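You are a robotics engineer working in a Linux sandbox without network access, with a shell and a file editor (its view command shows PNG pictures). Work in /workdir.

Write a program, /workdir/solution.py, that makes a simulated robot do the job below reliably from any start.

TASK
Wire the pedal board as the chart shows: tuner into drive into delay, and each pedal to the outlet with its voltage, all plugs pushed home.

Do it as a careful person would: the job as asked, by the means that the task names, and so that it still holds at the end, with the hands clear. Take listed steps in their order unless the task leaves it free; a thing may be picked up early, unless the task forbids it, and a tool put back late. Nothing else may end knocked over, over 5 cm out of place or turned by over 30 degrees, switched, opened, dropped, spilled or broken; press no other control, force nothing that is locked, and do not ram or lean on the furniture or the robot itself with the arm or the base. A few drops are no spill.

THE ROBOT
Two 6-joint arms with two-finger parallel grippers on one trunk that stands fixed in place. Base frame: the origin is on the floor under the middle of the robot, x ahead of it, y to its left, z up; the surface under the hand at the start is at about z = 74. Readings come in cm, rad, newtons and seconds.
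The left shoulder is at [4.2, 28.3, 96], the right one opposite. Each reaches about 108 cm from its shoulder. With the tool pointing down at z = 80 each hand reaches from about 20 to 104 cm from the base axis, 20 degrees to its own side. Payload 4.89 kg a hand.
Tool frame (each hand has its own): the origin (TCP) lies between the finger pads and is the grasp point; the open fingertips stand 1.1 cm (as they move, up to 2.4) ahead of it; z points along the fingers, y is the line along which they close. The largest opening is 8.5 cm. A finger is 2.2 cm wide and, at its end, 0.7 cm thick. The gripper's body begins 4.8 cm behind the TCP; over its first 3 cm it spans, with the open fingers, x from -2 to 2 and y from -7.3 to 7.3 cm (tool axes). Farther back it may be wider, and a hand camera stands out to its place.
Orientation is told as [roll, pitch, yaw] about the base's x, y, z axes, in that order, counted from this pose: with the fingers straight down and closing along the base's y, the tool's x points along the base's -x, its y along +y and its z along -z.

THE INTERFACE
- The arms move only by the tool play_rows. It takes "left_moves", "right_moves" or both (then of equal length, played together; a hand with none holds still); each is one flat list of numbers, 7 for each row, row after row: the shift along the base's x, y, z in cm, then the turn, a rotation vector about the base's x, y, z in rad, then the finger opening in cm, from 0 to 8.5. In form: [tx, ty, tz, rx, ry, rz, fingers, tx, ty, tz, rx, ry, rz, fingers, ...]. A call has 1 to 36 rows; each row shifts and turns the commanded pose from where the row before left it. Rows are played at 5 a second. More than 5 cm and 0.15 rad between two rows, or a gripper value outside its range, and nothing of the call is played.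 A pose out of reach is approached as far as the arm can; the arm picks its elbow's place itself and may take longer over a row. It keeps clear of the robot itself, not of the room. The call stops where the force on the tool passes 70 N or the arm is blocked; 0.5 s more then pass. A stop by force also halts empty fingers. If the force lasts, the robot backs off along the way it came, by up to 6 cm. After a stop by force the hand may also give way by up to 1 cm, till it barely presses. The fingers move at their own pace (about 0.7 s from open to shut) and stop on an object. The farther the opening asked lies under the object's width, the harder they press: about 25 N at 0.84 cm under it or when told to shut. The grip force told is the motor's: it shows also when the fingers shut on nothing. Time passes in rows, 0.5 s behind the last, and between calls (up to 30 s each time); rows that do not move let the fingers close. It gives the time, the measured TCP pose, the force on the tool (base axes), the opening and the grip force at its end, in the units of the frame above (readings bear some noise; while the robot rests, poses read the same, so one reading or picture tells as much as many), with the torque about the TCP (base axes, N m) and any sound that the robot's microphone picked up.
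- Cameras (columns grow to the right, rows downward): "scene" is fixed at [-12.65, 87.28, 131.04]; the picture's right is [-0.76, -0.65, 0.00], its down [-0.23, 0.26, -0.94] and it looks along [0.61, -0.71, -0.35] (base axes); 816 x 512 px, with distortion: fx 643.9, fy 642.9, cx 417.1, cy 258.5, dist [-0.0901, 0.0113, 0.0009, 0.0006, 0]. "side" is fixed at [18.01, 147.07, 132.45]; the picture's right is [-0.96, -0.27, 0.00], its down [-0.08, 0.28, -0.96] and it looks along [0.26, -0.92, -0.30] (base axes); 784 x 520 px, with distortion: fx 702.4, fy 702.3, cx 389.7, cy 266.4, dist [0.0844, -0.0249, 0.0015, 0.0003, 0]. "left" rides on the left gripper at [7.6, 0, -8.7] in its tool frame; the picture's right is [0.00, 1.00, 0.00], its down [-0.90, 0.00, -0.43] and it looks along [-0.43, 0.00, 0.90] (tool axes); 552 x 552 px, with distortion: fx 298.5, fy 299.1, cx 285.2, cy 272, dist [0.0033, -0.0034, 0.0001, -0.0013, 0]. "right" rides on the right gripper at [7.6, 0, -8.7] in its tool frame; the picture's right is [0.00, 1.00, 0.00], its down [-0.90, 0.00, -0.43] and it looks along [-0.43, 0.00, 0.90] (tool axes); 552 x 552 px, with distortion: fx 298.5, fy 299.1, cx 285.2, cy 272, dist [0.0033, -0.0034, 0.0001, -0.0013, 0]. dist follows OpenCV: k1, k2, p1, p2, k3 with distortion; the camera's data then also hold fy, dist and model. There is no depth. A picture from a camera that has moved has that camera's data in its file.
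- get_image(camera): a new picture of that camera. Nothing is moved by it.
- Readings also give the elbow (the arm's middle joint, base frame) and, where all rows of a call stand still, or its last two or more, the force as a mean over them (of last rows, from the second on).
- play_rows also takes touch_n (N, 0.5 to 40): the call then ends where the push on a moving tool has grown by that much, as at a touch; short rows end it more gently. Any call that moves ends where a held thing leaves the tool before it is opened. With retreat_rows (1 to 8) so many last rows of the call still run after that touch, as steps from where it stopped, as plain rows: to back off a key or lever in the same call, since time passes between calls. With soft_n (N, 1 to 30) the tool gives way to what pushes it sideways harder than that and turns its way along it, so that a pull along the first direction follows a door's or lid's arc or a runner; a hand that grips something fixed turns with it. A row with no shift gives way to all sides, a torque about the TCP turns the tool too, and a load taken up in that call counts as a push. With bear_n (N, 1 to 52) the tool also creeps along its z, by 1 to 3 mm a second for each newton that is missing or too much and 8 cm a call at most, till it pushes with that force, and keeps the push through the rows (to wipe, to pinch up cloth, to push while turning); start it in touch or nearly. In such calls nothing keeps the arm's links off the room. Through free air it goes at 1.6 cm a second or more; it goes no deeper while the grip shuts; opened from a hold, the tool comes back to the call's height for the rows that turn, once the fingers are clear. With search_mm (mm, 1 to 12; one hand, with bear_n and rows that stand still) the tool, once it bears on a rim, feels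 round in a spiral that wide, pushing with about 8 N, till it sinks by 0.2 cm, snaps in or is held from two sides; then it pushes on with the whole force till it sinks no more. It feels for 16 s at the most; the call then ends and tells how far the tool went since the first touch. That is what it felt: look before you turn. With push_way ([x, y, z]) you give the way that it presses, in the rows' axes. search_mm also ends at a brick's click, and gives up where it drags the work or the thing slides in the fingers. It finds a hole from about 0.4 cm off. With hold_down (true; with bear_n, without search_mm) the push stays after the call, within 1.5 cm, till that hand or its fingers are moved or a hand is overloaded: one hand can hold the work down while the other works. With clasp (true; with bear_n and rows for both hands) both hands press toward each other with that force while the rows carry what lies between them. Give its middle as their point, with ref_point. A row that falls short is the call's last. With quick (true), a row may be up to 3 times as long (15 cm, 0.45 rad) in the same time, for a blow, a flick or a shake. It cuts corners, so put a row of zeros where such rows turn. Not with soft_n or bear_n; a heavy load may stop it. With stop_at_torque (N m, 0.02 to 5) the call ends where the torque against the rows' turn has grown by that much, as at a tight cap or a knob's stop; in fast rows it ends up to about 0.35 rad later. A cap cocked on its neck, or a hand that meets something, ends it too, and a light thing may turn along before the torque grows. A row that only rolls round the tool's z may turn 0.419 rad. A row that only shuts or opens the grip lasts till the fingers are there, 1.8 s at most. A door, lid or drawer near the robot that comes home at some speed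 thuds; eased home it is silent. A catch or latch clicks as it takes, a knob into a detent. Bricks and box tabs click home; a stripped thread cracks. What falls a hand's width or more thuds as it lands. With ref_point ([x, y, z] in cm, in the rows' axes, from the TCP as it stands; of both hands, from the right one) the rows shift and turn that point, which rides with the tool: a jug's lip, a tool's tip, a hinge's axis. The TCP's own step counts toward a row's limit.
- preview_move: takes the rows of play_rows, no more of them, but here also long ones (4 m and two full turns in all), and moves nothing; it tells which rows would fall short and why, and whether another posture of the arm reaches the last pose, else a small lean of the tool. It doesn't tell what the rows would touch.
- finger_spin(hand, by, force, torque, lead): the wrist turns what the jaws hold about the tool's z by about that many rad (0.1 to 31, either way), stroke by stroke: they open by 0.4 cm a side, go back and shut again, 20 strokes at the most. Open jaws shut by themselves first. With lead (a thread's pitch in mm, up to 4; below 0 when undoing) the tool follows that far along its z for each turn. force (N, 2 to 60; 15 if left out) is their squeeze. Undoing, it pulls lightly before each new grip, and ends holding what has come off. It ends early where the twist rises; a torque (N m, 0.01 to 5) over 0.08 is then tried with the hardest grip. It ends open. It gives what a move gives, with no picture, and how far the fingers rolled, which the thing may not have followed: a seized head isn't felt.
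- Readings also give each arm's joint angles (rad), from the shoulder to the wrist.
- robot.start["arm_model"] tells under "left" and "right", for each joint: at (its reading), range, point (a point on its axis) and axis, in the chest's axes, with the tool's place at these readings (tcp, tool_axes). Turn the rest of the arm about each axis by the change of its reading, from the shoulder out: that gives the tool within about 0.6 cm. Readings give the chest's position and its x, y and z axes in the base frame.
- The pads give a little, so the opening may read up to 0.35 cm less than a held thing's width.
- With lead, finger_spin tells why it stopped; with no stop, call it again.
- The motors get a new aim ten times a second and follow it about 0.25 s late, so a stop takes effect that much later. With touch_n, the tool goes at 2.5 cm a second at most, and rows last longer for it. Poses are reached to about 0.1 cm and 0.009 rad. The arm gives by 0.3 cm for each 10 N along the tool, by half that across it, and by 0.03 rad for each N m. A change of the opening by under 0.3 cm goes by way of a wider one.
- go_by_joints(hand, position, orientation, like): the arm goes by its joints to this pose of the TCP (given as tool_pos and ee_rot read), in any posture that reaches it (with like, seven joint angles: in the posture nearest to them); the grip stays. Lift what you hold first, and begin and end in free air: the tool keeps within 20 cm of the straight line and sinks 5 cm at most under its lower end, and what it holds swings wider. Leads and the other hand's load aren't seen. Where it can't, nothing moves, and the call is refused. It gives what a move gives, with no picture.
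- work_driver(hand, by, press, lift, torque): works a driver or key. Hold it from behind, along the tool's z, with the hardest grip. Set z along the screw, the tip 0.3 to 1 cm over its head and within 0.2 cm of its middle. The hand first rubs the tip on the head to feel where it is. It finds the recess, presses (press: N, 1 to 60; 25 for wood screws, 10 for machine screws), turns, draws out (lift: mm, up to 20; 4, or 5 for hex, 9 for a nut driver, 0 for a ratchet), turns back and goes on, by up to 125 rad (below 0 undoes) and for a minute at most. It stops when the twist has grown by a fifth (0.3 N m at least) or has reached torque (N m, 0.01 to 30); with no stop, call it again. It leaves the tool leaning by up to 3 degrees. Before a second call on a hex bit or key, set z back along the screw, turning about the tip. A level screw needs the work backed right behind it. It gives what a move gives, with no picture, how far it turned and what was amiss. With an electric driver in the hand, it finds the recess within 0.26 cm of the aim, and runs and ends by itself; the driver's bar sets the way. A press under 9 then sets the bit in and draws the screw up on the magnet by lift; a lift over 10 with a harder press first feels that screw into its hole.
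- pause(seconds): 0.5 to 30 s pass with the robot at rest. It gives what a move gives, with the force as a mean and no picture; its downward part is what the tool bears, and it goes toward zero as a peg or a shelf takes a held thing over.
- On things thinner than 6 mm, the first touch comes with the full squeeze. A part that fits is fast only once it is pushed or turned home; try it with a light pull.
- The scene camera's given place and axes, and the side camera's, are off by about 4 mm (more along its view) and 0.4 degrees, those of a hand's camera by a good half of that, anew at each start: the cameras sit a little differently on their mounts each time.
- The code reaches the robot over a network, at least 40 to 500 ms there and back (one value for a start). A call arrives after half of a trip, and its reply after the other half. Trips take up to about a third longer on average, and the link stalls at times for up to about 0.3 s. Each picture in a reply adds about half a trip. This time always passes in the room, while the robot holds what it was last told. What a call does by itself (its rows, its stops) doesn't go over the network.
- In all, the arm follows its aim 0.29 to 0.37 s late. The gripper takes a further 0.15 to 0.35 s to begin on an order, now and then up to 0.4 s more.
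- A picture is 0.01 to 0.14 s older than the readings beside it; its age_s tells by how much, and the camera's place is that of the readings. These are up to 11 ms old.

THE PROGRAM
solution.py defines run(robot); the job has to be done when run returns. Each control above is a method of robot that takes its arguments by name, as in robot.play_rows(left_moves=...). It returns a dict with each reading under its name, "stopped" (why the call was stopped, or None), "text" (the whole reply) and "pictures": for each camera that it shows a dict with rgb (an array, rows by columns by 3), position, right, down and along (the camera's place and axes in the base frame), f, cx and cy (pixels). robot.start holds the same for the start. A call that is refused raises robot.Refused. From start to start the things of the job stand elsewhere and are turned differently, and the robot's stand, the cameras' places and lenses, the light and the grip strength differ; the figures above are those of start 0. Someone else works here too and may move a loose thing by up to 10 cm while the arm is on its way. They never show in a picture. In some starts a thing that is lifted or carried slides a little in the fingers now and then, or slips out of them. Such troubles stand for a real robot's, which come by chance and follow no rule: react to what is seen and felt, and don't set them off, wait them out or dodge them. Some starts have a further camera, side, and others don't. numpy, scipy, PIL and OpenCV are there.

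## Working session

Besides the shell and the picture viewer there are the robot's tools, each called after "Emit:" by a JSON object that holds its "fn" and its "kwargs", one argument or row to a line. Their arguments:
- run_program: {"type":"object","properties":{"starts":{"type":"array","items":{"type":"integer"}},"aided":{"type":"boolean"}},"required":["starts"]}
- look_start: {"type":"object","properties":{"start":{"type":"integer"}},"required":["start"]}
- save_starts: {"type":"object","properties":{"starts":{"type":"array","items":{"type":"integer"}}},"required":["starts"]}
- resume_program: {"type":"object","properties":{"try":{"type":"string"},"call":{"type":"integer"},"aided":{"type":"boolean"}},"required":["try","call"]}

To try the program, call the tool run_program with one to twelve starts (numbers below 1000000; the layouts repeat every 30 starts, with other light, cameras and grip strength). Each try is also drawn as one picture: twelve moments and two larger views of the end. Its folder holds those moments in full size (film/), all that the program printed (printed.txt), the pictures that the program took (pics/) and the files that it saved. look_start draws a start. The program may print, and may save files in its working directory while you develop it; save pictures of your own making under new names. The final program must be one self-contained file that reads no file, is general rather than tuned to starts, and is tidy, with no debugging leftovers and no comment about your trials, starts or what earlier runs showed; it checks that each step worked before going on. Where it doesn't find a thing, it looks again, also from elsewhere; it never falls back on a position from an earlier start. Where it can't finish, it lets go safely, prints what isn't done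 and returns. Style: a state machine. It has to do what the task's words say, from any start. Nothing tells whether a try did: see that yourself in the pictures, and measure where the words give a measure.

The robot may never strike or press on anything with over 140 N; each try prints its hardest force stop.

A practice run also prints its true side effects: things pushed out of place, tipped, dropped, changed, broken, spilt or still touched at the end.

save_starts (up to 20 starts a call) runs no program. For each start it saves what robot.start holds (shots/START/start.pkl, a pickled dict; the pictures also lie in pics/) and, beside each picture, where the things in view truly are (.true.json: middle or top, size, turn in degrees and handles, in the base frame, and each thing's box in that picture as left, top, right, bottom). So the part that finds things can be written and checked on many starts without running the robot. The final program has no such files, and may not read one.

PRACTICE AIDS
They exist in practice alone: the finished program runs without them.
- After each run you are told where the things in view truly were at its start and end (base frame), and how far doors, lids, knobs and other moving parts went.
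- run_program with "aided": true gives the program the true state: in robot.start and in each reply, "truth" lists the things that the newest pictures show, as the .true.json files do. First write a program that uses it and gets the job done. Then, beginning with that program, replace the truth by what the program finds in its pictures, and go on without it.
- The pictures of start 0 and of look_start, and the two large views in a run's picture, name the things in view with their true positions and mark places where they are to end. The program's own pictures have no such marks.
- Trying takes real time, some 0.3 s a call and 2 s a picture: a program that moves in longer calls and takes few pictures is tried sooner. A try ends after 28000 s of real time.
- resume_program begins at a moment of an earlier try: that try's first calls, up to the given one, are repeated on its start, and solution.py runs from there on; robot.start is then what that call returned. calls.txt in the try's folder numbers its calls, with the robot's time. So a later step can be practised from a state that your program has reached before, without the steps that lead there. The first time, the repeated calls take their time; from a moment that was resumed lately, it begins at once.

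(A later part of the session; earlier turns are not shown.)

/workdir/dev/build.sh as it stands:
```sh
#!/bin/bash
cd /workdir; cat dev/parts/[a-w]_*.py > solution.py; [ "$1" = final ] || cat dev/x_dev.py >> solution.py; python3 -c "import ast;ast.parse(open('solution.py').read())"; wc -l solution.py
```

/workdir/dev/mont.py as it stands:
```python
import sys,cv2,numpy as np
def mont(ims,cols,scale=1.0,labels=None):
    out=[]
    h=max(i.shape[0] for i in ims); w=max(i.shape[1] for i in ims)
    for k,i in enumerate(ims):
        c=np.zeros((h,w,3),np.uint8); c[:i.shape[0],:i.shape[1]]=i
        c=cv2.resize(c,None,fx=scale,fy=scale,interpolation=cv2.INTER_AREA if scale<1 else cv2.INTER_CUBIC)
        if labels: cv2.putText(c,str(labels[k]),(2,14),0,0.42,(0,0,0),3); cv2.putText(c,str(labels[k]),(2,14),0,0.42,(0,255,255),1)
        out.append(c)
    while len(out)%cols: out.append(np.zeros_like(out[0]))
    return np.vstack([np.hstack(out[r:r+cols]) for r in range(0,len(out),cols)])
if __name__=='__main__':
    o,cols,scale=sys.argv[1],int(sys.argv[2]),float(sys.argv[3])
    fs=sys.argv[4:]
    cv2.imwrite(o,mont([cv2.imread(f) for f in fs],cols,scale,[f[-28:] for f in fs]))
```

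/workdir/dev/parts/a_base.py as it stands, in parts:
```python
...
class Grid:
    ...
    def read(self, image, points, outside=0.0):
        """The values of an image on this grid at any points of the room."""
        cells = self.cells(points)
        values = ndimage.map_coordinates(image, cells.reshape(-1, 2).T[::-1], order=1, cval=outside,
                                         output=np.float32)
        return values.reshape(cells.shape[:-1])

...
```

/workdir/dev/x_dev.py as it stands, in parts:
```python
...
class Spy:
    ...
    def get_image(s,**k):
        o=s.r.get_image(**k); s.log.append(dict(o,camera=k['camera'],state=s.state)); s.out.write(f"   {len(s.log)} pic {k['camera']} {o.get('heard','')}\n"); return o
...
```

```bash
cd /workdir && cat dev/parts/d_job.py dev/x_dev.py
```

```text
# ---------------------------------------------------------------------------------------------
# The job
# ---------------------------------------------------------------------------------------------

SURVEY_HEIGHT, INSPECT_HEIGHT, CARRY_HEIGHT = 28.0, 13.0, 8.0     # of the TCP, over the table
CABLE_OPENING = 1.2
LEASH = 27.0              # the farthest that a loose plug is taken from its lead's seated end
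MAX_TRIES, MAX_TOWS, MAX_PRESSES = 18, 3, 2


@dataclass
class Choice:
    """The plug to handle next and its socket; `sure` is 1 or more where no other look is needed."""
    plug: Plug
    socket: str
    sure: float
    table: Table
    partner: Plug = None


class Wiring:
    """The state machine: every state does one step, checks it, and returns the next state."""

    def __init__(self, robot):
        self.arms = Arms(robot)
        self.board = None
        self.hand = "left"
        self.filled = {}          # socket: the colour of the plug that is home in it
        self.tries, self.tows, self.presses, self.rechecks = Counter(), Counter(), Counter(), Counter()
        self.centres = {}         # lead: where along the board it was last seen
        self.mistakes = []        # places where a closer look showed no plug
        self.lead = self.choice = self.close = self.seat = self.drop = None

    def run(self):
        state = self.find_board
        while state:
            try:
                state = state()
            except self.arms.robot.Refused as refusal:
                print(f"A move was refused in {state.__name__}: {refusal}")
                state = None if state == self.finish else self.finish

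    # States: finding the board -----------------------------------------------------------------

    def find_board(self):
        for ahead, across, height in ((60, 20, 30), (50, 16, 38), (68, 30, 34)):
            self.arms.move({hand: [Pose(np.array([ahead, SIDE[hand] * across, TABLE_GUESS + height]))]
                            for hand in HANDS}, dict.fromkeys(HANDS, OPEN))
            self.board = spot_board([self.arms.look(hand) for hand in HANDS])
            if self.board:
                return self.find_sockets
        print("The pedal board was not found.")
        return self.finish

    def find_sockets(self):
        for hand, distance, height in (("left", 9, 12), ("right", 9, 12), ("left", 6, 12), ("right", 13, 13)):
            self.bring(hand, Pose(self.board.place(-distance, SIDE[hand] * 13, height), self.board.yaw, -0.7))
            board = match_sockets(self.arms.look(hand), self.board)
            if board:
                self.board = board
                return self.measure_sockets
        print("The sockets were not found.")
        return self.finish

    def measure_sockets(self):
        shots, given = [], self.arms.mounts
        for across in (13, 9):
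            for hand in sorted(HANDS, key=lambda hand: hand != self.hand):
                for distance, height, yaw, pitch in ((9, 12, 0, -0.7), (1, 10.5, 0.8, -0.4), (1, 10.5, -0.8, -0.4),
                                                     (1, 10.5, 0, 0)):
                    yaw += self.board.yaw
                    position = self.board.place(0, SIDE[hand] * across, height) - distance * heading(yaw)
                    self.bring(hand, Pose(position, yaw, pitch))
                    shots.append((hand, self.arms.look(hand)))
            board, mounts, good = calibrate(shots, self.board, given)
            if min(good.values()) >= 3:
                self.board, self.arms.mounts = board, mounts
                return self.choose
        print("The sockets could not be measured.")
        return self.finish

    # States: one plug --------------------------------------------------------------------------

    def choose(self):
        """Survey the table for the next plug of the first lead that isn't done."""
        leads = [lead for lead in CHART if self.empty(lead) and self.tries[lead] < MAX_TRIES]
        if not leads:
            return self.check
        self.lead, self.choice = leads[0], None
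        self.tries[self.lead] += 1
        middle = np.mean([SOCKETS[name] for name in self.lead[1:]])
        centre, outward = self.centres.get(self.lead, middle), np.sign(middle)
        lookouts = ((-15, 0, 0), (-15, 18, 0), (-21, -4, 5), (-15, -18, 0), (-10, 34, 2), (-10, -34, 2), (-9, 8, -3))
        for count, (ahead, aside, higher) in enumerate(lookouts, 1):
            across = float(np.clip(centre + outward * aside, -42, 42))
            hand = self.hand if SIDE[self.hand] * across > -8 else other_hand(self.hand)
            self.bring(hand, Pose(self.board.place(ahead, across, SURVEY_HEIGHT + higher), self.board.yaw))
            table = Table(self.arms.look(hand), self.board, self.filled, self.mistakes)
            choice = self.first_plug(table) if len(self.empty(self.lead)) == 2 else self.second_plug(table)
            if choice and (not self.choice or choice.sure > self.choice.sure):
                self.choice, self.centres[self.lead] = choice, across
            if self.choice and (self.choice.sure >= 1 or count >= 4 and self.choice.sure > 0):
                break
        if self.choice:
            return self.inspect
        print(f"No plug was found for {' and '.join(self.empty(self.lead))}.")
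        self.tries[self.lead] += MAX_TRIES // 3
        self.mistakes = []
        return self.choose

    def inspect(self):
        """Look at the chosen plug from close by: is it there, and does it lie free?"""
        plug, socket = self.choice.plug, self.choice.socket
        yaw = plug.yaw if abs(plug.yaw) < WRIST_TURN else wrap(plug.yaw + np.pi)
        self.bring(self.best_hand(plug, socket), self.over([*plug.at(plug.shape.grip + 2)[:2], yaw], INSPECT_HEIGHT))
        self.close = Table(self.arms.look(self.hand), self.board, self.filled)
        mark = plug.at(plug.shape.mark)
        near = [seen for seen in self.close.loose[plug.colour] if np.linalg.norm(seen.at(plug.shape.mark) - mark) < 2.5]
        if near:
            self.choice.plug = plug = min(near, key=lambda seen: plug.distance(seen.at(plug.shape.mark)) - 4 * seen.score)
            if plug.score > 0.75 and self.close.is_free(plug):
                return self.grasp
            if self.tows[socket] < MAX_TOWS:
                return self.tow
            if abs(plug.yaw) < WRIST_TURN and self.close.hand_fits(plug.grip()[None])[0]:
                self.tows[socket] -= 2
                return self.grasp
            return self.tow
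        self.mistakes.append(mark)
        return self.choose

    def tow(self):
        """Take a hemmed-in plug by its cable and slide it to a free place."""
        table, plug = self.close, self.choice.plug
        self.tows[self.choice.socket] += 1
        cable = table.cable(plug, 10)
        room = table.room(plug, cable)
        holds = cable[2:16] + [0, 0, np.pi]
        merit = np.minimum(table.clearance(room, holds, CABLE_OPENING), 0.4) - 0.012 * np.arange(len(holds))
        hold = holds[np.argmax(merit)]
        hold[2] = wrap(hold[2]) if abs(wrap(hold[2])) < 1.8 else wrap(hold[2] + np.pi)

        moves = lattice(np.arange(-8.0, 9), np.arange(-8.0, 9), np.arange(-3, 4) * 0.35)
        lever = plug.grip()[None, :2] - hold[:2]
        grips = np.column_stack([laid_out(lever, moves + [*hold[:2], 0])[:, 0], wrap(plug.yaw + moves[:, 2])])
        ploughed = sum(np.minimum(table.clearance(room, hold + part * moves, 0.4), 0) for part in (0.25, 0.5, 0.75, 1))
        merit = (self.spot_merit(table, room, grips) + 2 * ploughed - 0.1 * np.linalg.norm(moves[:, :2], axis=1)
                 - 0.6 * np.abs(moves[:, 2]) - 0.08 * np.maximum(moves[:, :2] @ heading(plug.yaw)[:2], 0)
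                 - 9 * (np.abs(hold[2] + moves[:, 2]) > WRIST_TURN))
        goal = hold + moves[np.argmax(merit)]
        if self.lower(hold, CABLE_OPENING, 0.03) and 0.12 < self.arms.grip(self.hand, 0) < 1.0:
            self.arms.move({self.hand: [self.over(pose, FINGER_LENGTH + 0.25) for pose in (hold, goal)]}, step=0.8)
        self.let_go(CABLE_OPENING + 0.3)
        return self.choose

    def grasp(self):
        plug = self.choice.plug
        if self.lower(plug.grip(), plug.shape.opening, 0.12):
            self.arms.grip(self.hand, 0)
            if self.holds_plug():
                self.drop = self.arms.position(self.hand)[2] - plug.front[2]
                return self.carry
        self.let_go(plug.shape.opening)
        return self.choose

    def carry(self):
        """Bring the plug in line with its socket, and see how it sits in the fingers."""
        arms, hand, shape = self.arms, self.hand, self.choice.plug.shape
        path = [arms.aims[hand].at_height(self.board.table + CARRY_HEIGHT)]
        ahead, across = self.board.local(path[0].position)
        if ahead > -6 and abs(across) > PLATE_HALF_WIDTH - 2:
            path.append(path[0].shifted((-9 - ahead) * heading(self.board.yaw)))
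        in_reach = self.reach(hand, self.choice.socket) > 0.7
        if in_reach:
            back = 10.5 if shape is BARREL else 14.5
            path.append(Pose(self.board.place(-back, SOCKETS[self.choice.socket], CARRY_HEIGHT), self.board.yaw))
        arrived = arms.move({hand: path}, step=2.0, rest=1)
        if not arrived and arms.grip(hand, 0) < 0.12 or arms.width(hand) < 0.12:
            self.let_go(shape.opening)
            return self.choose
        if not (arrived and in_reach and self.holds_plug() and np.linalg.norm(arms.force(hand)) < 8):
            return self.set_down
        front = arms.position(hand) - shape.grip * heading(self.board.yaw) - self.drop * UP
        self.seat = find_held(arms.look(hand), front, self.board.yaw, shape)
        return self.set_down if self.seat is None else self.insert

    def insert(self):
        """Feel for the hole with the tip, then push the plug home."""
        arms, hand, shape = self.arms, self.hand, self.choice.plug.shape
        arms.snapped = False
        _, up, slope = self.seat
        tip = up + slope * (shape.pin - shape.grip)
        way = [self.at_socket(-1.3, tip).at_height(self.board.table + CARRY_HEIGHT)]
        for offset in (0.0, 0.3, -0.3, 0.6, -0.6):
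            if not arms.move({hand: way + [self.at_socket(-1.3 if offset == 0 else -0.5, tip + offset)]}, step=2.0):
                break
            arms.move({hand: [self.at_socket(0.5, tip + offset)]}, step=0.4, rest=2)
            if not self.holds_plug():
                break
            if self.push() < 9:
                self.push_home(up + offset)
                if arms.snapped or self.depth() > 0.6 * shape.pin:
                    return self.release
            way = [self.at_socket(-0.6, tip + offset)]
        self.withdraw()
        return self.set_down

    def release(self):
        """Let go of the plug in its socket; it is home if it snapped in."""
        arms, hand, socket = self.arms, self.hand, self.choice.socket
        eased = arms.aims[hand].position + (0.1 + (arms.position(hand) - arms.aims[hand].position)
                                            @ heading(self.board.yaw)) * heading(self.board.yaw)
        arms.move({hand: [Pose(eased, self.board.yaw)]})
        self.let_go(self.choice.plug.shape.opening + 0.1)
        if not arms.snapped:
            return self.verify
        self.filled[socket] = self.choice.plug.colour
        if self.choice.partner:
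            self.centres[self.lead] = (SOCKETS[socket] + self.board.local(self.choice.partner.front)[1]) / 2
        print(f"{socket}: home")
        return self.choose

    def verify(self):
        """See how deep a plug is in that gave no snap."""
        plug, socket = self.choice.plug, self.choice.socket
        gap = self.gaps([socket])[socket]
        if gap is None:
            return self.choose
        if gap < 0.12 and self.presses[socket]:
            self.filled[socket] = plug.colour
            print(f"{socket}: home")
            return self.choose
        plug.front, plug.yaw = self.board.socket(socket) - gap * heading(self.board.yaw), self.board.yaw
        return self.press

    def press(self):
        """Grip a plug anew in its socket and push it home; if that keeps failing, take it out."""
        arms, plug, socket = self.arms, self.choice.plug, self.choice.socket
        self.presses[socket] += 1
        self.tries[self.lead] += 1
        self.seat, self.drop, arms.snapped = np.zeros(3), FINGER_LENGTH - plug.shape.radius, False
        self.bring(max(HANDS, key=lambda hand: self.reach(hand, socket)), self.over(plug.grip(), INSPECT_HEIGHT))
        if self.lower(plug.grip(), plug.shape.opening, SOCKET_HEIGHT - plug.shape.radius):
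            arms.grip(self.hand, 0)
            if self.presses[socket] > MAX_PRESSES and self.holds_plug():
                self.presses[socket] = 0
                self.withdraw()
                return self.set_down
            self.push_home(0.0)
        if self.tries[self.lead] < MAX_TRIES:
            return self.release
        self.let_go(plug.shape.opening)
        return self.choose

    def set_down(self):
        """Lay the held plug on a free place in front of its socket, to be gripped anew."""
        table, plug, socket = self.choice.table, self.choice.plug, self.choice.socket
        spots = lattice(np.arange(-22.0, -7), SOCKETS[socket] + np.arange(-24.0, 25), [0.0])
        places = self.board.place(spots[:, :1], spots[:, 1:2], 0.0)
        grips = np.column_stack([places[:, :2], np.full(len(places), self.board.yaw)])
        inserter = max(HANDS, key=lambda hand: self.reach(hand, socket))
        merit = (self.spot_merit(table, table.room(plug, table.cable(plug, 15)), grips)
                 - 0.08 * np.hypot(spots[:, 0] + 11, spots[:, 1] - SOCKETS[socket])
                 - [9 * (self.arms.slack(inserter, self.over(grip, CARRY_HEIGHT)) < 2) for grip in grips])
        grip = grips[np.argmax(merit)]
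        self.arms.move({self.hand: [self.arms.aims[self.hand].at_height(self.board.table + CARRY_HEIGHT),
                                    self.over(grip, CARRY_HEIGHT), self.over(grip, FINGER_LENGTH + 2)]}, step=2.0)
        self.arms.move({self.hand: [self.over(grip, FINGER_LENGTH + 0.15)]}, step=0.5, touch_n=10)
        self.let_go(plug.shape.opening + 0.4)
        self.centres[self.lead] = (SOCKETS[socket] + self.board.local(grip)[1]) / 2
        return self.choose

    # States: the end ---------------------------------------------------------------------------

    def check(self):
        """Look at all seated plugs once more, and go back to any that is out or not home."""
        for socket, gap in self.gaps(self.filled).items():
            if (gap is None or gap > 0.17) and not self.rechecks[socket]:
                self.rechecks[socket] += 1
                self.lead = next(lead for lead in CHART if socket in lead)
                plug = Plug(self.filled.pop(socket), self.board.socket(socket), self.board.yaw)
                self.choice = Choice(plug, socket, 1.0, self.choice.table if self.choice else None)
                return self.verify
        return self.finish

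    def finish(self):
        """Let go of whatever is held, move both hands clear, and tell what isn't done."""
        if self.board:
            if 0.12 < self.arms.width(self.hand) and self.arms.openings[self.hand] == 0:
                self.let_go(2.2)
            self.arms.move({hand: [self.park(hand)] for hand in HANDS}, dict.fromkeys(HANDS, OPEN))
        missing = [name for lead in CHART for name in self.empty(lead)]
        print("Not done: no plug is home in " + ", ".join(missing) + "." if missing else "All ten plugs are home.")

    # Choosing ----------------------------------------------------------------------------------

    def empty(self, lead):
        return [name for name in lead[1:] if name not in self.filled]

    def first_plug(self, table):
        """Of the nearest lead, a free plug whose cable will not come to lie over the other one."""
        colour, *sockets = self.lead
        plugs = [plug for plug in table.loose[colour] if plug.score > 0.72]

        def across(plug):
            return self.board.local(plug.front)[1]

        def offset(some):
            return abs(np.mean([across(plug) for plug in some]) - np.mean([SOCKETS[name] for name in sockets]))

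        leads = table.leads(colour)
        if not leads:
            if not plugs:
                return None
            plug = min(plugs, key=lambda plug: offset([plug]))
            return Choice(plug, min(sockets, key=lambda name: abs(SOCKETS[name] - across(plug))), 0.3, table)
        pair = min(leads, key=offset)
        paired = [plug for lead in leads for plug in lead]
        nearer = any(offset([plug]) < offset(pair) for plug in plugs if not any(plug is other for other in paired))
        sure = 0.6 if nearer or min(plug.score for plug in pair) < 0.65 else 1.0
        options = [Choice(pair[index], sockets[index], sure, table, pair[1 - index]) for index in (0, 1)]
        return max(options, key=lambda option: min(abs(across(option.partner) - SOCKETS[option.socket]), 30)
                   + 12 * table.is_free(option.plug))

    def second_plug(self, table):
        colour, socket = self.lead[0], self.empty(self.lead)[0]
        if colour == "black":
            plug, margin = table.partner(next(name for name in self.lead[1:] if name != socket))
            return plug and Choice(plug, socket, margin / 0.12, table)
        return Choice(table.loose[colour][0], socket, table.loose[colour][0].score / 0.7, table) if table.loose[colour] else None

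    def reach(self, hand, socket):
        """How much farther the arm could stretch when it puts a plug into this socket."""
        return min(self.arms.slack(hand, Pose(self.board.place(ahead, SOCKETS[socket], height)))
                   for ahead, height in ((-0.8, SOCKET_HEIGHT + 2), (-2.0, CARRY_HEIGHT)))

    def best_hand(self, plug, socket):
        def merit(hand):
            to_plug = self.arms.slack(hand, self.over(plug.grip(), CARRY_HEIGHT))
            slack = min(to_plug, self.reach(hand, socket))
            return slack + 6 * (hand == self.hand and slack > 4) - 50 * (to_plug < 0.7)

        return max(HANDS, key=merit)

    def spot_merit(self, table, room, grips):
        """How good a place each of `grips` is for the chosen plug: free, in reach, and facing ahead."""
        shape = self.choice.plug.shape
        merit = 3 * np.minimum(table.clearance(room, grips, shape.opening, shape), 0.9)
        merit -= 2 * np.maximum(np.abs(grips[:, 2]) - 1.6, 0)
        merit -= np.maximum(5 - TABLE_FRONT - self.board.local(grips)[0], 0)
        merit -= [9 * (self.arms.slack(self.hand, self.over(grip, CARRY_HEIGHT)) < 1.5) for grip in grips]
        for name in self.lead[1:]:
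            if name in self.filled:
                tail = self.board.socket(name) + shape.tail * heading(self.board.yaw)
                merit -= 0.5 * np.maximum(np.linalg.norm(grips[:, :2] - tail[:2], axis=1) - LEASH, 0)
        return merit

    # Moving ------------------------------------------------------------------------------------

    def over(self, pose, height):
        """The hand over a place (x, y, yaw), with its TCP at a height over the table."""
        return Pose(np.array([pose[0], pose[1], self.board.table + height]), pose[2])

    def park(self, hand):
        return Pose(self.board.place(-20, SIDE[hand] * 44, SURVEY_HEIGHT), self.board.yaw)

    def bring(self, hand, pose):
        """Take an open hand to a pose, and the other one out of its way."""
        idle, self.hand = other_hand(hand), hand
        paths = {hand: [pose]}
        if np.linalg.norm(self.arms.position(idle) - self.park(idle).position) > 4:
            paths[idle] = [self.park(idle)]
        if not self.arms.move(paths, {hand: OPEN}) and idle in paths:
            self.arms.move({idle: paths[idle]})
            self.arms.move({hand: [pose]})

    def lower(self, pose, opening, height):
        """Go down until the fingertips are at a height over the table. True unless they are blocked."""
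        arms, hand = self.arms, self.hand
        arms.move({hand: [self.over(pose, CARRY_HEIGHT + 1)] * 3}, {hand: opening})
        return (arms.move({hand: [self.over(pose, FINGER_LENGTH + height + 1.9)]}, step=2.5)
                and arms.move({hand: [self.over(pose, FINGER_LENGTH + height)]}, step=0.5, rest=2)
                and arms.force(hand)[2] < 14)

    def let_go(self, opening):
        self.arms.grip(self.hand, opening)
        self.arms.move({self.hand: [self.arms.aims[self.hand].at_height(self.board.table + CARRY_HEIGHT + 2)]}, step=2.5)
        self.mistakes = []

    def holds_plug(self):
        return -0.2 < self.arms.width(self.hand) - 2 * self.choice.plug.shape.radius < 0.14

    def at_socket(self, depth, up):
        """The hand's pose with the tip `depth` inside the socket, for a plug that sits `up` high."""
        shape = self.choice.plug.shape
        along = depth - shape.pin + shape.grip - self.seat[0]
        return Pose(self.board.socket(self.choice.socket) + along * heading(self.board.yaw) + (self.drop - up) * UP,
                    self.board.yaw)

    def depth(self):
        return (self.arms.position(self.hand) - self.at_socket(0.0, 0.0).position) @ heading(self.board.yaw)

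    def push(self):
        return -self.arms.force(self.hand) @ heading(self.board.yaw)

    def push_home(self, up):
        """Push until the plug snaps in or the force is well over what that takes."""
        arms, hand = self.arms, self.hand
        arms.move({hand: [self.at_socket(self.choice.plug.shape.pin + 0.7, up)]}, step=0.35, rest=2, touch_n=22)
        for _ in range(4):
            if arms.snapped or self.push() > 25:
                break
            arms.move({hand: [arms.aims[hand].shifted(0.3 * heading(self.board.yaw))]}, rest=2)

    def withdraw(self):
        aim = self.arms.aims[self.hand]
        self.arms.move({self.hand: [aim.shifted((-1.5 - max(self.depth(), 0) - self.push() / STIFFNESS)
                                                * heading(self.board.yaw))]}, step=0.6)

    def gaps(self, sockets):
        """How far the plug in each of these sockets stands out; None where two looks show none."""
        colours = {name: lead[0] for lead in CHART for name in lead[1:]}
        gaps = dict.fromkeys(sockets)
        for ahead, aside in ((-1.0, 4.0), (-4.0, -1.0)):
            waiting = sorted((name for name in gaps if gaps[name] is None or gaps[name] > 0.17), key=SOCKETS.get)
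            while waiting:
                across = SOCKETS[waiting[0]] + aside
                pose = Pose(self.board.place(ahead, across, INSPECT_HEIGHT - 1), self.board.yaw)
                self.bring(max(HANDS, key=lambda hand: self.arms.slack(hand, pose) + 3 * (hand == self.hand)), pose)
                view = self.arms.look(self.hand)
                while waiting and SOCKETS[waiting[0]] < across + 7:
                    name = waiting.pop(0)
                    seen = [gap for gap in (gaps[name], find_gap(view, self.board, name, colours[name])) if gap is not None]
                    gaps[name] = min(seen, default=None)
        return gaps


def other_hand(hand):
    return HANDS[1 - HANDS.index(hand)]


def run(robot):
    Wiring(robot).run()


# ---- development wrapper ----
class Spy:
    def __init__(s,r): s.r=r; s.start=r.start; s.log=[]; s.Refused=r.Refused; s.state=''; s.t=0; s.out=open('trace.txt','w')
    def play_rows(s,**k):
        o=s.r.play_rows(**k); s.t=o['time_s']; s.log.append(dict({a:b for a,b in o.items() if a!='pictures'},state=s.state,args=k))
        hs=[h for h in HANDS if h+'_moves' in k]
        s.out.write(f"   {len(s.log)} "+' | '.join(f"{h[0]} {o[h+'_tool_pos']} {o[h+'_ee_rot'][2]:.2f} F{o.get(h+'_mean force',o[h+'_force'])} w{o[h+'_gripper_width']}" for h in hs)+f" {o.get('heard','')} {o['stopped'] or ''}\n"); s.out.flush()
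        return o
    def get_image(s,**k):
        o=s.r.get_image(**k); s.log.append(dict(o,camera=k['camera'],state=s.state)); s.out.write(f"   {len(s.log)} pic {k['camera']} {o.get('heard','')}\n"); return o
def run(robot):
    import pickle,traceback
    robot=Spy(robot); W=Wiring(robot); seq=[]
    def spied(name):
        f=getattr(W,name)
        def g():
            robot.state=name; c=W.choice
            info=f"{c.socket} {c.plug.colour} {np.round(c.plug.front[:2],1)} yaw {c.plug.yaw:.2f} sc {c.plug.score:.2f} sure {c.sure:.1f}" if c and name not in('choose','check','finish') else ''
            if name=='insert': info+=f" seat {np.round(W.seat,2)} drop {W.drop:.2f}"
            robot.out.write(f"{name} t={robot.t} {info}\n"); seq.append(name); return f()
        g.__name__=name; setattr(W,name,g)
    for n in 'find_board find_sockets measure_sockets choose inspect tow grasp carry insert release verify press set_down check finish'.split(): spied(n)
    import builtins; P=builtins.print
    globals()['print']=lambda *a: (robot.out.write('## '+' '.join(map(str,a))+'\n'), None if str(a[0]).endswith(': home') else P(*a))
    try: W.run()
    except Exception: P(traceback.format_exc()[-900:])
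    finally:
        P(robot.t,dict(Counter(n for n in seq if n in('choose','tow','grasp','insert','verify','press','set_down'))))
        pickle.dump(robot.log,open('log.pkl','wb'))
        if W.board: pickle.dump((W.board.middle,W.board.yaw,W.arms.mounts),open('cal.pkl','wb'))
        robot.out.close()
```

```bash
cd /workdir && python3 - <<'E'
p='dev/parts/d_job.py'; s=open(p).read()
s=s.replace("- 0.6 * np.abs(moves[:, 2]) - 0.08","- 1.5 * np.abs(moves[:, 2]) - 0.08")
open(p,'w').write(s)
p='dev/x_dev.py'; s=open(p).read()
s=s.replace("""o=s.r.get_image(**k); s.log.append(dict(o,camera=k['camera'],state=s.state)); s.out.write(f"   {len(s.log)} pic {k['camera']} {o.get('heard','')}\\n"); return o""",
"""o=s.r.get_image(**k); s.n=getattr(s,'n',0)+1; c=k['camera']; pic=dict(o['pictures'][c]); pic['png']=cv2.imencode('.png',pic.pop('rgb'))[1]
        s.log.append(dict(o,pictures={c:pic},camera=c,state=s.state)); s.out.write(f"   {len(s.log)} pic {c} #{s.n} {o.get('heard','')}\\n"); return o""")
open(p,'w').write(s)
E
cat dev/lib.py; dev/build.sh; ls -la runs/004_start19 runs/004_start1
```

```text
import sys,glob,os,pickle,numpy as np,cv2
sys.path.insert(0,'/workdir/dev')
from mont import mont
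src=''.join(open(f).read() for f in sorted(glob.glob('/workdir/dev/parts/[a-w]_*.py')))
open('/tmp/S.py','w').write(src); sys.path.insert(0,'/tmp')
from S import *
def tplugs(truth):
    out=[];lead=None;k=-1
    for t in truth:
        if 'lead' in t['name']: lead=t;k+=1
        elif 'plug' in t['name']:
            col='black' if 'power' in t['name'] else (lead['name'].split()[0] if lead else '?')
            if col not in SHAPES or (col=='black')!=('power' in t['name']): col='red' if 'jack' in t['name'] else 'black'
            c=np.array(t['centre']); yaw=np.radians(t['yaw']+90); sh=SHAPES[col]; half=(sh.pin-sh.tail)/2
            if lead and 'corners' in lead:
                ends=np.array(lead['corners'])[[0,-1]]
                d=lambda y: np.min(np.linalg.norm(ends[:,:2]-(c-half*heading(y))[:2],axis=1))
                if d(yaw+np.pi)<d(yaw): yaw=wrap(yaw+np.pi)
            out.append(dict(lead=k,col=col,c=c,front=c+(half-sh.pin)*heading(yaw),yaw=wrap(yaw),tilt=t['tilt']))
    return out
def logviews(run):
    """list of dict(n,hand,view,reading,truth)"""
    L=pickle.load(open(f'/workdir/runs/{run}/log.pkl','rb')); out=[];last=None;m={}
    for i,e in enumerate(L):
        if 'camera' not in e: last=e; continue
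        h=e['camera']; p=e['pictures'][h]; tool=np.array(last[h+'_tool_pos'])
        m.setdefault(h,View.given_mount(p,tool))
        out.append(dict(n=i+1,hand=h,view=View(p,tool,m[h]),reading=last,truth=e.get('truth')))
    return out,m
def calibrated(run):
    f=f'/tmp/cal_{run}.pkl'
    V,m=logviews(run)
    if os.path.exists(f): mid,yaw,m2=pickle.load(open(f,'rb')); b=Board(mid,yaw)
    else:
        b=spot_board([v['view'] for v in V[:2]]); b=match_sockets(V[2]['view'],b)
        b,m2,good=calibrate([(v['hand'],v['view']) for v in V[2:10]],b,m)
        pickle.dump((b.middle,b.yaw,m2),open(f,'wb'))
    for v in V: v['view']=v['view'].remounted(m2[v['hand']])
    return V,b
1271 solution.py
runs/004_start1:
total 1440
drwxr-xr-x 2 agent agent    4096 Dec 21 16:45 .
drwxr-xr-x 8 agent agent    4096 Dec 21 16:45 ..
-rw-r--r-- 1 agent agent    4464 Jan  1  1970 calls.txt
-rw-r--r-- 1 agent agent 1422099 Jan  1  1970 film.png
-rw-r--r-- 1 agent agent    5370 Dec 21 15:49 printed.txt
-rw-r--r-- 1 agent agent   23197 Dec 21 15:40 solution.py

runs/004_start19:
total 3584
drwxr-xr-x 2 agent agent    4096 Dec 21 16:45 .
drwxr-xr-x 8 agent agent    4096 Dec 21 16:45 ..
-rw-r--r-- 1 agent agent      90 Jan  1  1970 calls.txt
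-rw-r--r-- 1 agent agent  867918 Jan  1  1970 film.png
-rw-r--r-- 1 agent agent 2760458 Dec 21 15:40 log.pkl
-rw-r--r-- 1 agent agent     597 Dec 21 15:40 printed.txt
-rw-r--r-- 1 agent agent   23197 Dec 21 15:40 solution.py
```

Emit:
{"fn": "run_program", "kwargs": {
  "starts": [0,1,4,12]
}}

```text
start 0: the program ran to its end; ended at 350 s after 201 calls; force stops 0; side effects: none; picture: runs/005_start0/film.png
truly, at the start (base frame, cm): red patch lead middle [49.1, 3.3, 74.3]; jack plug middle [59.0, 11.4, 74.7], turned -73.0 degrees; jack plug middle [61.9, 2.2, 74.7], turned -73.0 degrees; blue patch lead middle [47.7, -23.5, 74.3]; jack plug middle [59.8, -19.3, 74.7], turned -92.0 degrees; jack plug middle [59.3, -28.9, 74.7], turned -92.0 degrees; power lead middle [56.1, 24.9, 74.2]; power plug middle [65.8, 31.8, 74.6], turned -78.0 degrees; power plug middle [67.7, 22.4, 74.6], turned -78.0 degrees; power lead middle [52.3, -9.5, 74.2]; power plug middle [62.6, -3.5, 74.6], turned -84.0 degrees; power plug middle [63.6, -13.1, 74.6], turned -84.0 degrees; power lead middle [50.8, -44.8, 74.2]; power plug middle [56.4, -34.3, 74.6], turned -52.0 degrees; power plug middle [62.3, -41.9, 74.6], turned -52.0 degrees; wiring chart middle [98.2, 3.5, 87.3], turned -92.0 degrees
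truly, at the end (base frame, cm): red patch lead middle [59.0, 4.8, 75.7]; jack plug middle [70.7, 8.0, 77.4], turned -90.0 degrees; jack plug middle [70.7, 1.8, 77.4], turned -90.0 degrees; blue patch lead middle [59.8, -13.9, 75.8]; jack plug middle [70.7, -4.2, 77.4], turned -90.0 degrees; jack plug middle [70.7, -23.8, 77.4], turned -90.0 degrees; power lead middle [60.4, 0.0, 76.3]; power plug middle [70.1, 11.0, 77.4], turned -90.0 degrees; power plug middle [70.1, -11.0, 77.4], turned -90.0 degrees; power lead middle [59.8, -9.6, 75.4]; power plug middle [70.1, -1.2, 77.4], turned -90.0 degrees; power plug middle [70.1, -17.0, 77.4], turned -90.0 degrees; power lead middle [59.5, -20.1, 75.7]; power plug middle [70.1, -14.0, 77.4], turned -90.0 degrees; power plug middle [70.1, -26.8, 77.4], turned -90.0 degrees
All ten plugs are home.
349.8 {'choose': 12, 'grasp': 10, 'insert': 10, 'tow': 1}

start 1: the program ran to its end; ended at 377 s after 205 calls; force stops 0; side effects: none; picture: runs/005_start1/film.png
truly, at the start (base frame, cm): red patch lead middle [50.2, 16.0, 74.3]; jack plug middle [62.1, 20.8, 74.7], turned -90.0 degrees; jack plug middle [62.1, 11.1, 74.7], turned -90.0 degrees; blue patch lead middle [53.0, -0.9, 74.4]; jack plug middle [65.1, 3.0, 74.7], turned -94.0 degrees; jack plug middle [64.4, -6.7, 74.7], turned -94.0 degrees; power lead middle [55.4, 31.0, 74.2]; power plug middle [63.2, 40.0, 74.6], turned -65.0 degrees; power plug middle [67.3, 31.3, 74.6], turned -65.0 degrees; power lead middle [49.5, -5.8, 74.2]; power plug middle [60.4, -1.0, 74.6], turned -89.0 degrees; power plug middle [60.3, -10.6, 74.6], turned -90.0 degrees; power lead middle [53.8, -32.1, 74.2]; power plug middle [60.2, -22.1, 74.6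], turned -56.0 degrees; power plug middle [65.5, -30.1, 74.6], turned -56.0 degrees
truly, at the end (base frame, cm): red patch lead middle [59.0, 14.7, 75.7]; jack plug middle [70.7, 18.0, 77.4], turned -90.0 degrees; jack plug middle [70.7, 11.8, 77.4], turned -90.0 degrees; blue patch lead middle [60.2, -2.4, 75.9]; jack plug middle [70.7, 5.8, 77.4], turned -90.0 degrees; jack plug middle [70.7, -13.8, 77.4], turned -91.0 degrees; power lead middle [60.4, 10.1, 76.3]; power plug middle [70.1, 21.0, 77.4], turned -90.0 degrees; power plug middle [70.1, -1.0, 77.4], turned -90.0 degrees; power lead middle [59.7, -0.1, 75.8]; power plug middle [70.1, 8.8, 77.4], turned -90.0 degrees; power plug middle [70.1, -7.0, 77.4], turned -90.0 degrees; power lead middle [59.5, -10.1, 75.7]; power plug middle [70.1, -4.0, 77.4], turned -90.0 degrees; power plug middle [70.1, -16.8, 77.4], turned -90.0 degrees
All ten plugs are home.
376.6 {'choose': 12, 'grasp': 10, 'insert': 10, 'tow': 1}

start 4: the program ran to its end; ended at 373 s after 205 calls; force stops 0; side effects: none; picture: runs/005_start4/film.png
truly, at the start (base frame, cm): red patch lead middle [66.5, 4.6, 74.4]; jack plug middle [76.9, 12.0, 74.7], turned -77.0 degrees; jack plug middle [79.2, 2.6, 74.7], turned -77.0 degrees; blue patch lead middle [66.8, -13.8, 74.3]; jack plug middle [78.5, -8.6, 74.7], turned -88.0 degrees; jack plug middle [78.8, -18.2, 74.7], turned -88.0 degrees; power lead middle [56.3, 16.1, 73.7]; power plug middle [61.7, 26.7, 74.6], turned -52.0 degrees; power plug middle [67.7, 19.2, 74.6], turned -52.0 degrees; power lead middle [66.6, 2.5, 74.2]; power plug middle [77.6, 6.8, 74.6], turned -92.0 degrees; power plug middle [77.2, -2.8, 74.6], turned -92.0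 degrees; power lead middle [62.7, -32.4, 74.2]; power plug middle [70.6, -23.5, 74.6], turned -66.0 degrees; power plug middle [74.6, -32.2, 74.6], turned -66.0 degrees
truly, at the end (base frame, cm): red patch lead middle [74.0, 15.0, 75.7]; jack plug middle [85.7, 18.0, 77.4], turned -90.0 degrees; jack plug middle [85.7, 11.8, 77.4], turned -90.0 degrees; blue patch lead middle [74.8, -3.9, 75.8]; jack plug middle [85.7, 5.8, 77.4], turned -90.0 degrees; jack plug middle [85.7, -13.8, 77.4], turned -90.0 degrees; power lead middle [75.4, 9.9, 76.3]; power plug middle [85.1, 21.0, 77.4], turned -90.0 degrees; power plug middle [85.1, -1.0, 77.4], turned -90.0 degrees; power lead middle [74.8, 0.4, 75.5]; power plug middle [85.1, 8.8, 77.4], turned -90.0 degrees; power plug middle [85.1, -7.0, 77.4], turned -90.0 degrees; power lead middle [74.5, -10.1, 75.7]; power plug middle [85.1, -4.0, 77.4], turned -90.0 degrees; power plug middle [85.1, -16.8, 77.4], turned -90.0 degrees
All ten plugs are home.
372.7 {'choose': 12, 'grasp': 10, 'insert': 10, 'tow': 1}

start 12: the program ran to its end; ended at 731 s after 387 calls; force stops 3, the hardest at 70 N; side effects: none; picture: runs/005_start12/film.png
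truly, at the start (base frame, cm): red patch lead middle [54.3, 18.0, 74.3]; jack plug middle [67.0, 16.9, 74.7], turned -117.0 degrees; jack plug middle [62.7, 8.3, 74.7], turned -117.0 degrees; blue patch lead middle [56.3, -14.0, 74.8]; jack plug middle [68.8, -11.5, 74.7], turned -101.0 degrees; jack plug middle [67.0, -20.8, 74.7], turned -101.0 degrees; power lead middle [61.8, 20.2, 74.7]; power plug middle [67.0, 30.8, 74.6], turned -51.0 degrees; power plug middle [73.0, 23.4, 74.6], turned -51.0 degrees; power lead middle [58.6, -8.4, 74.2]; power plug middle [70.4, -6.7, 74.6], turned -105.0 degrees; power plug middle [67.9, -15.9, 74.6], turned -105.0 degrees; power lead middle [47.1, -20.5, 74.0]; power plug middle [59.0, -20.2, 74.6], turned -112.0 degrees; power plug middle [55.4, -29.0, 74.6], turned -112.0 degrees
truly, at the end (base frame, cm): red patch lead middle [64.0, 9.6, 75.8]; jack plug middle [75.7, 13.0, 77.4], turned -90.0 degrees; jack plug middle [75.7, 6.8, 77.4], turned -90.0 degrees; blue patch lead middle [64.8, -8.8, 76.1]; jack plug middle [75.7, 0.8, 77.4], turned -90.0 degrees; jack plug middle [75.7, -18.8, 77.4], turned -90.0 degrees; power lead middle [67.9, 16.8, 76.1]; power plug middle [67.3, 30.6, 74.6], turned -8.0 degrees; power plug middle [74.9, 22.1, 74.7], turned -6.0 degrees; power lead middle [65.0, -5.6, 75.7]; power plug middle [75.1, 3.8, 77.4], turned -90.0 degrees; power plug middle [75.1, -12.0, 77.3], turned -90.0 degrees; power lead middle [64.5, -15.0, 75.8]; power plug middle [75.1, -9.0, 77.4], turned -90.0 degrees; power plug middle [75.1, -21.8, 77.4], turned -90.0 degrees
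Not done: no plug is home in tuner 9V, supply 9V.
730.7 {'choose': 33, 'grasp': 8, 'insert': 8, 'tow': 24}
```

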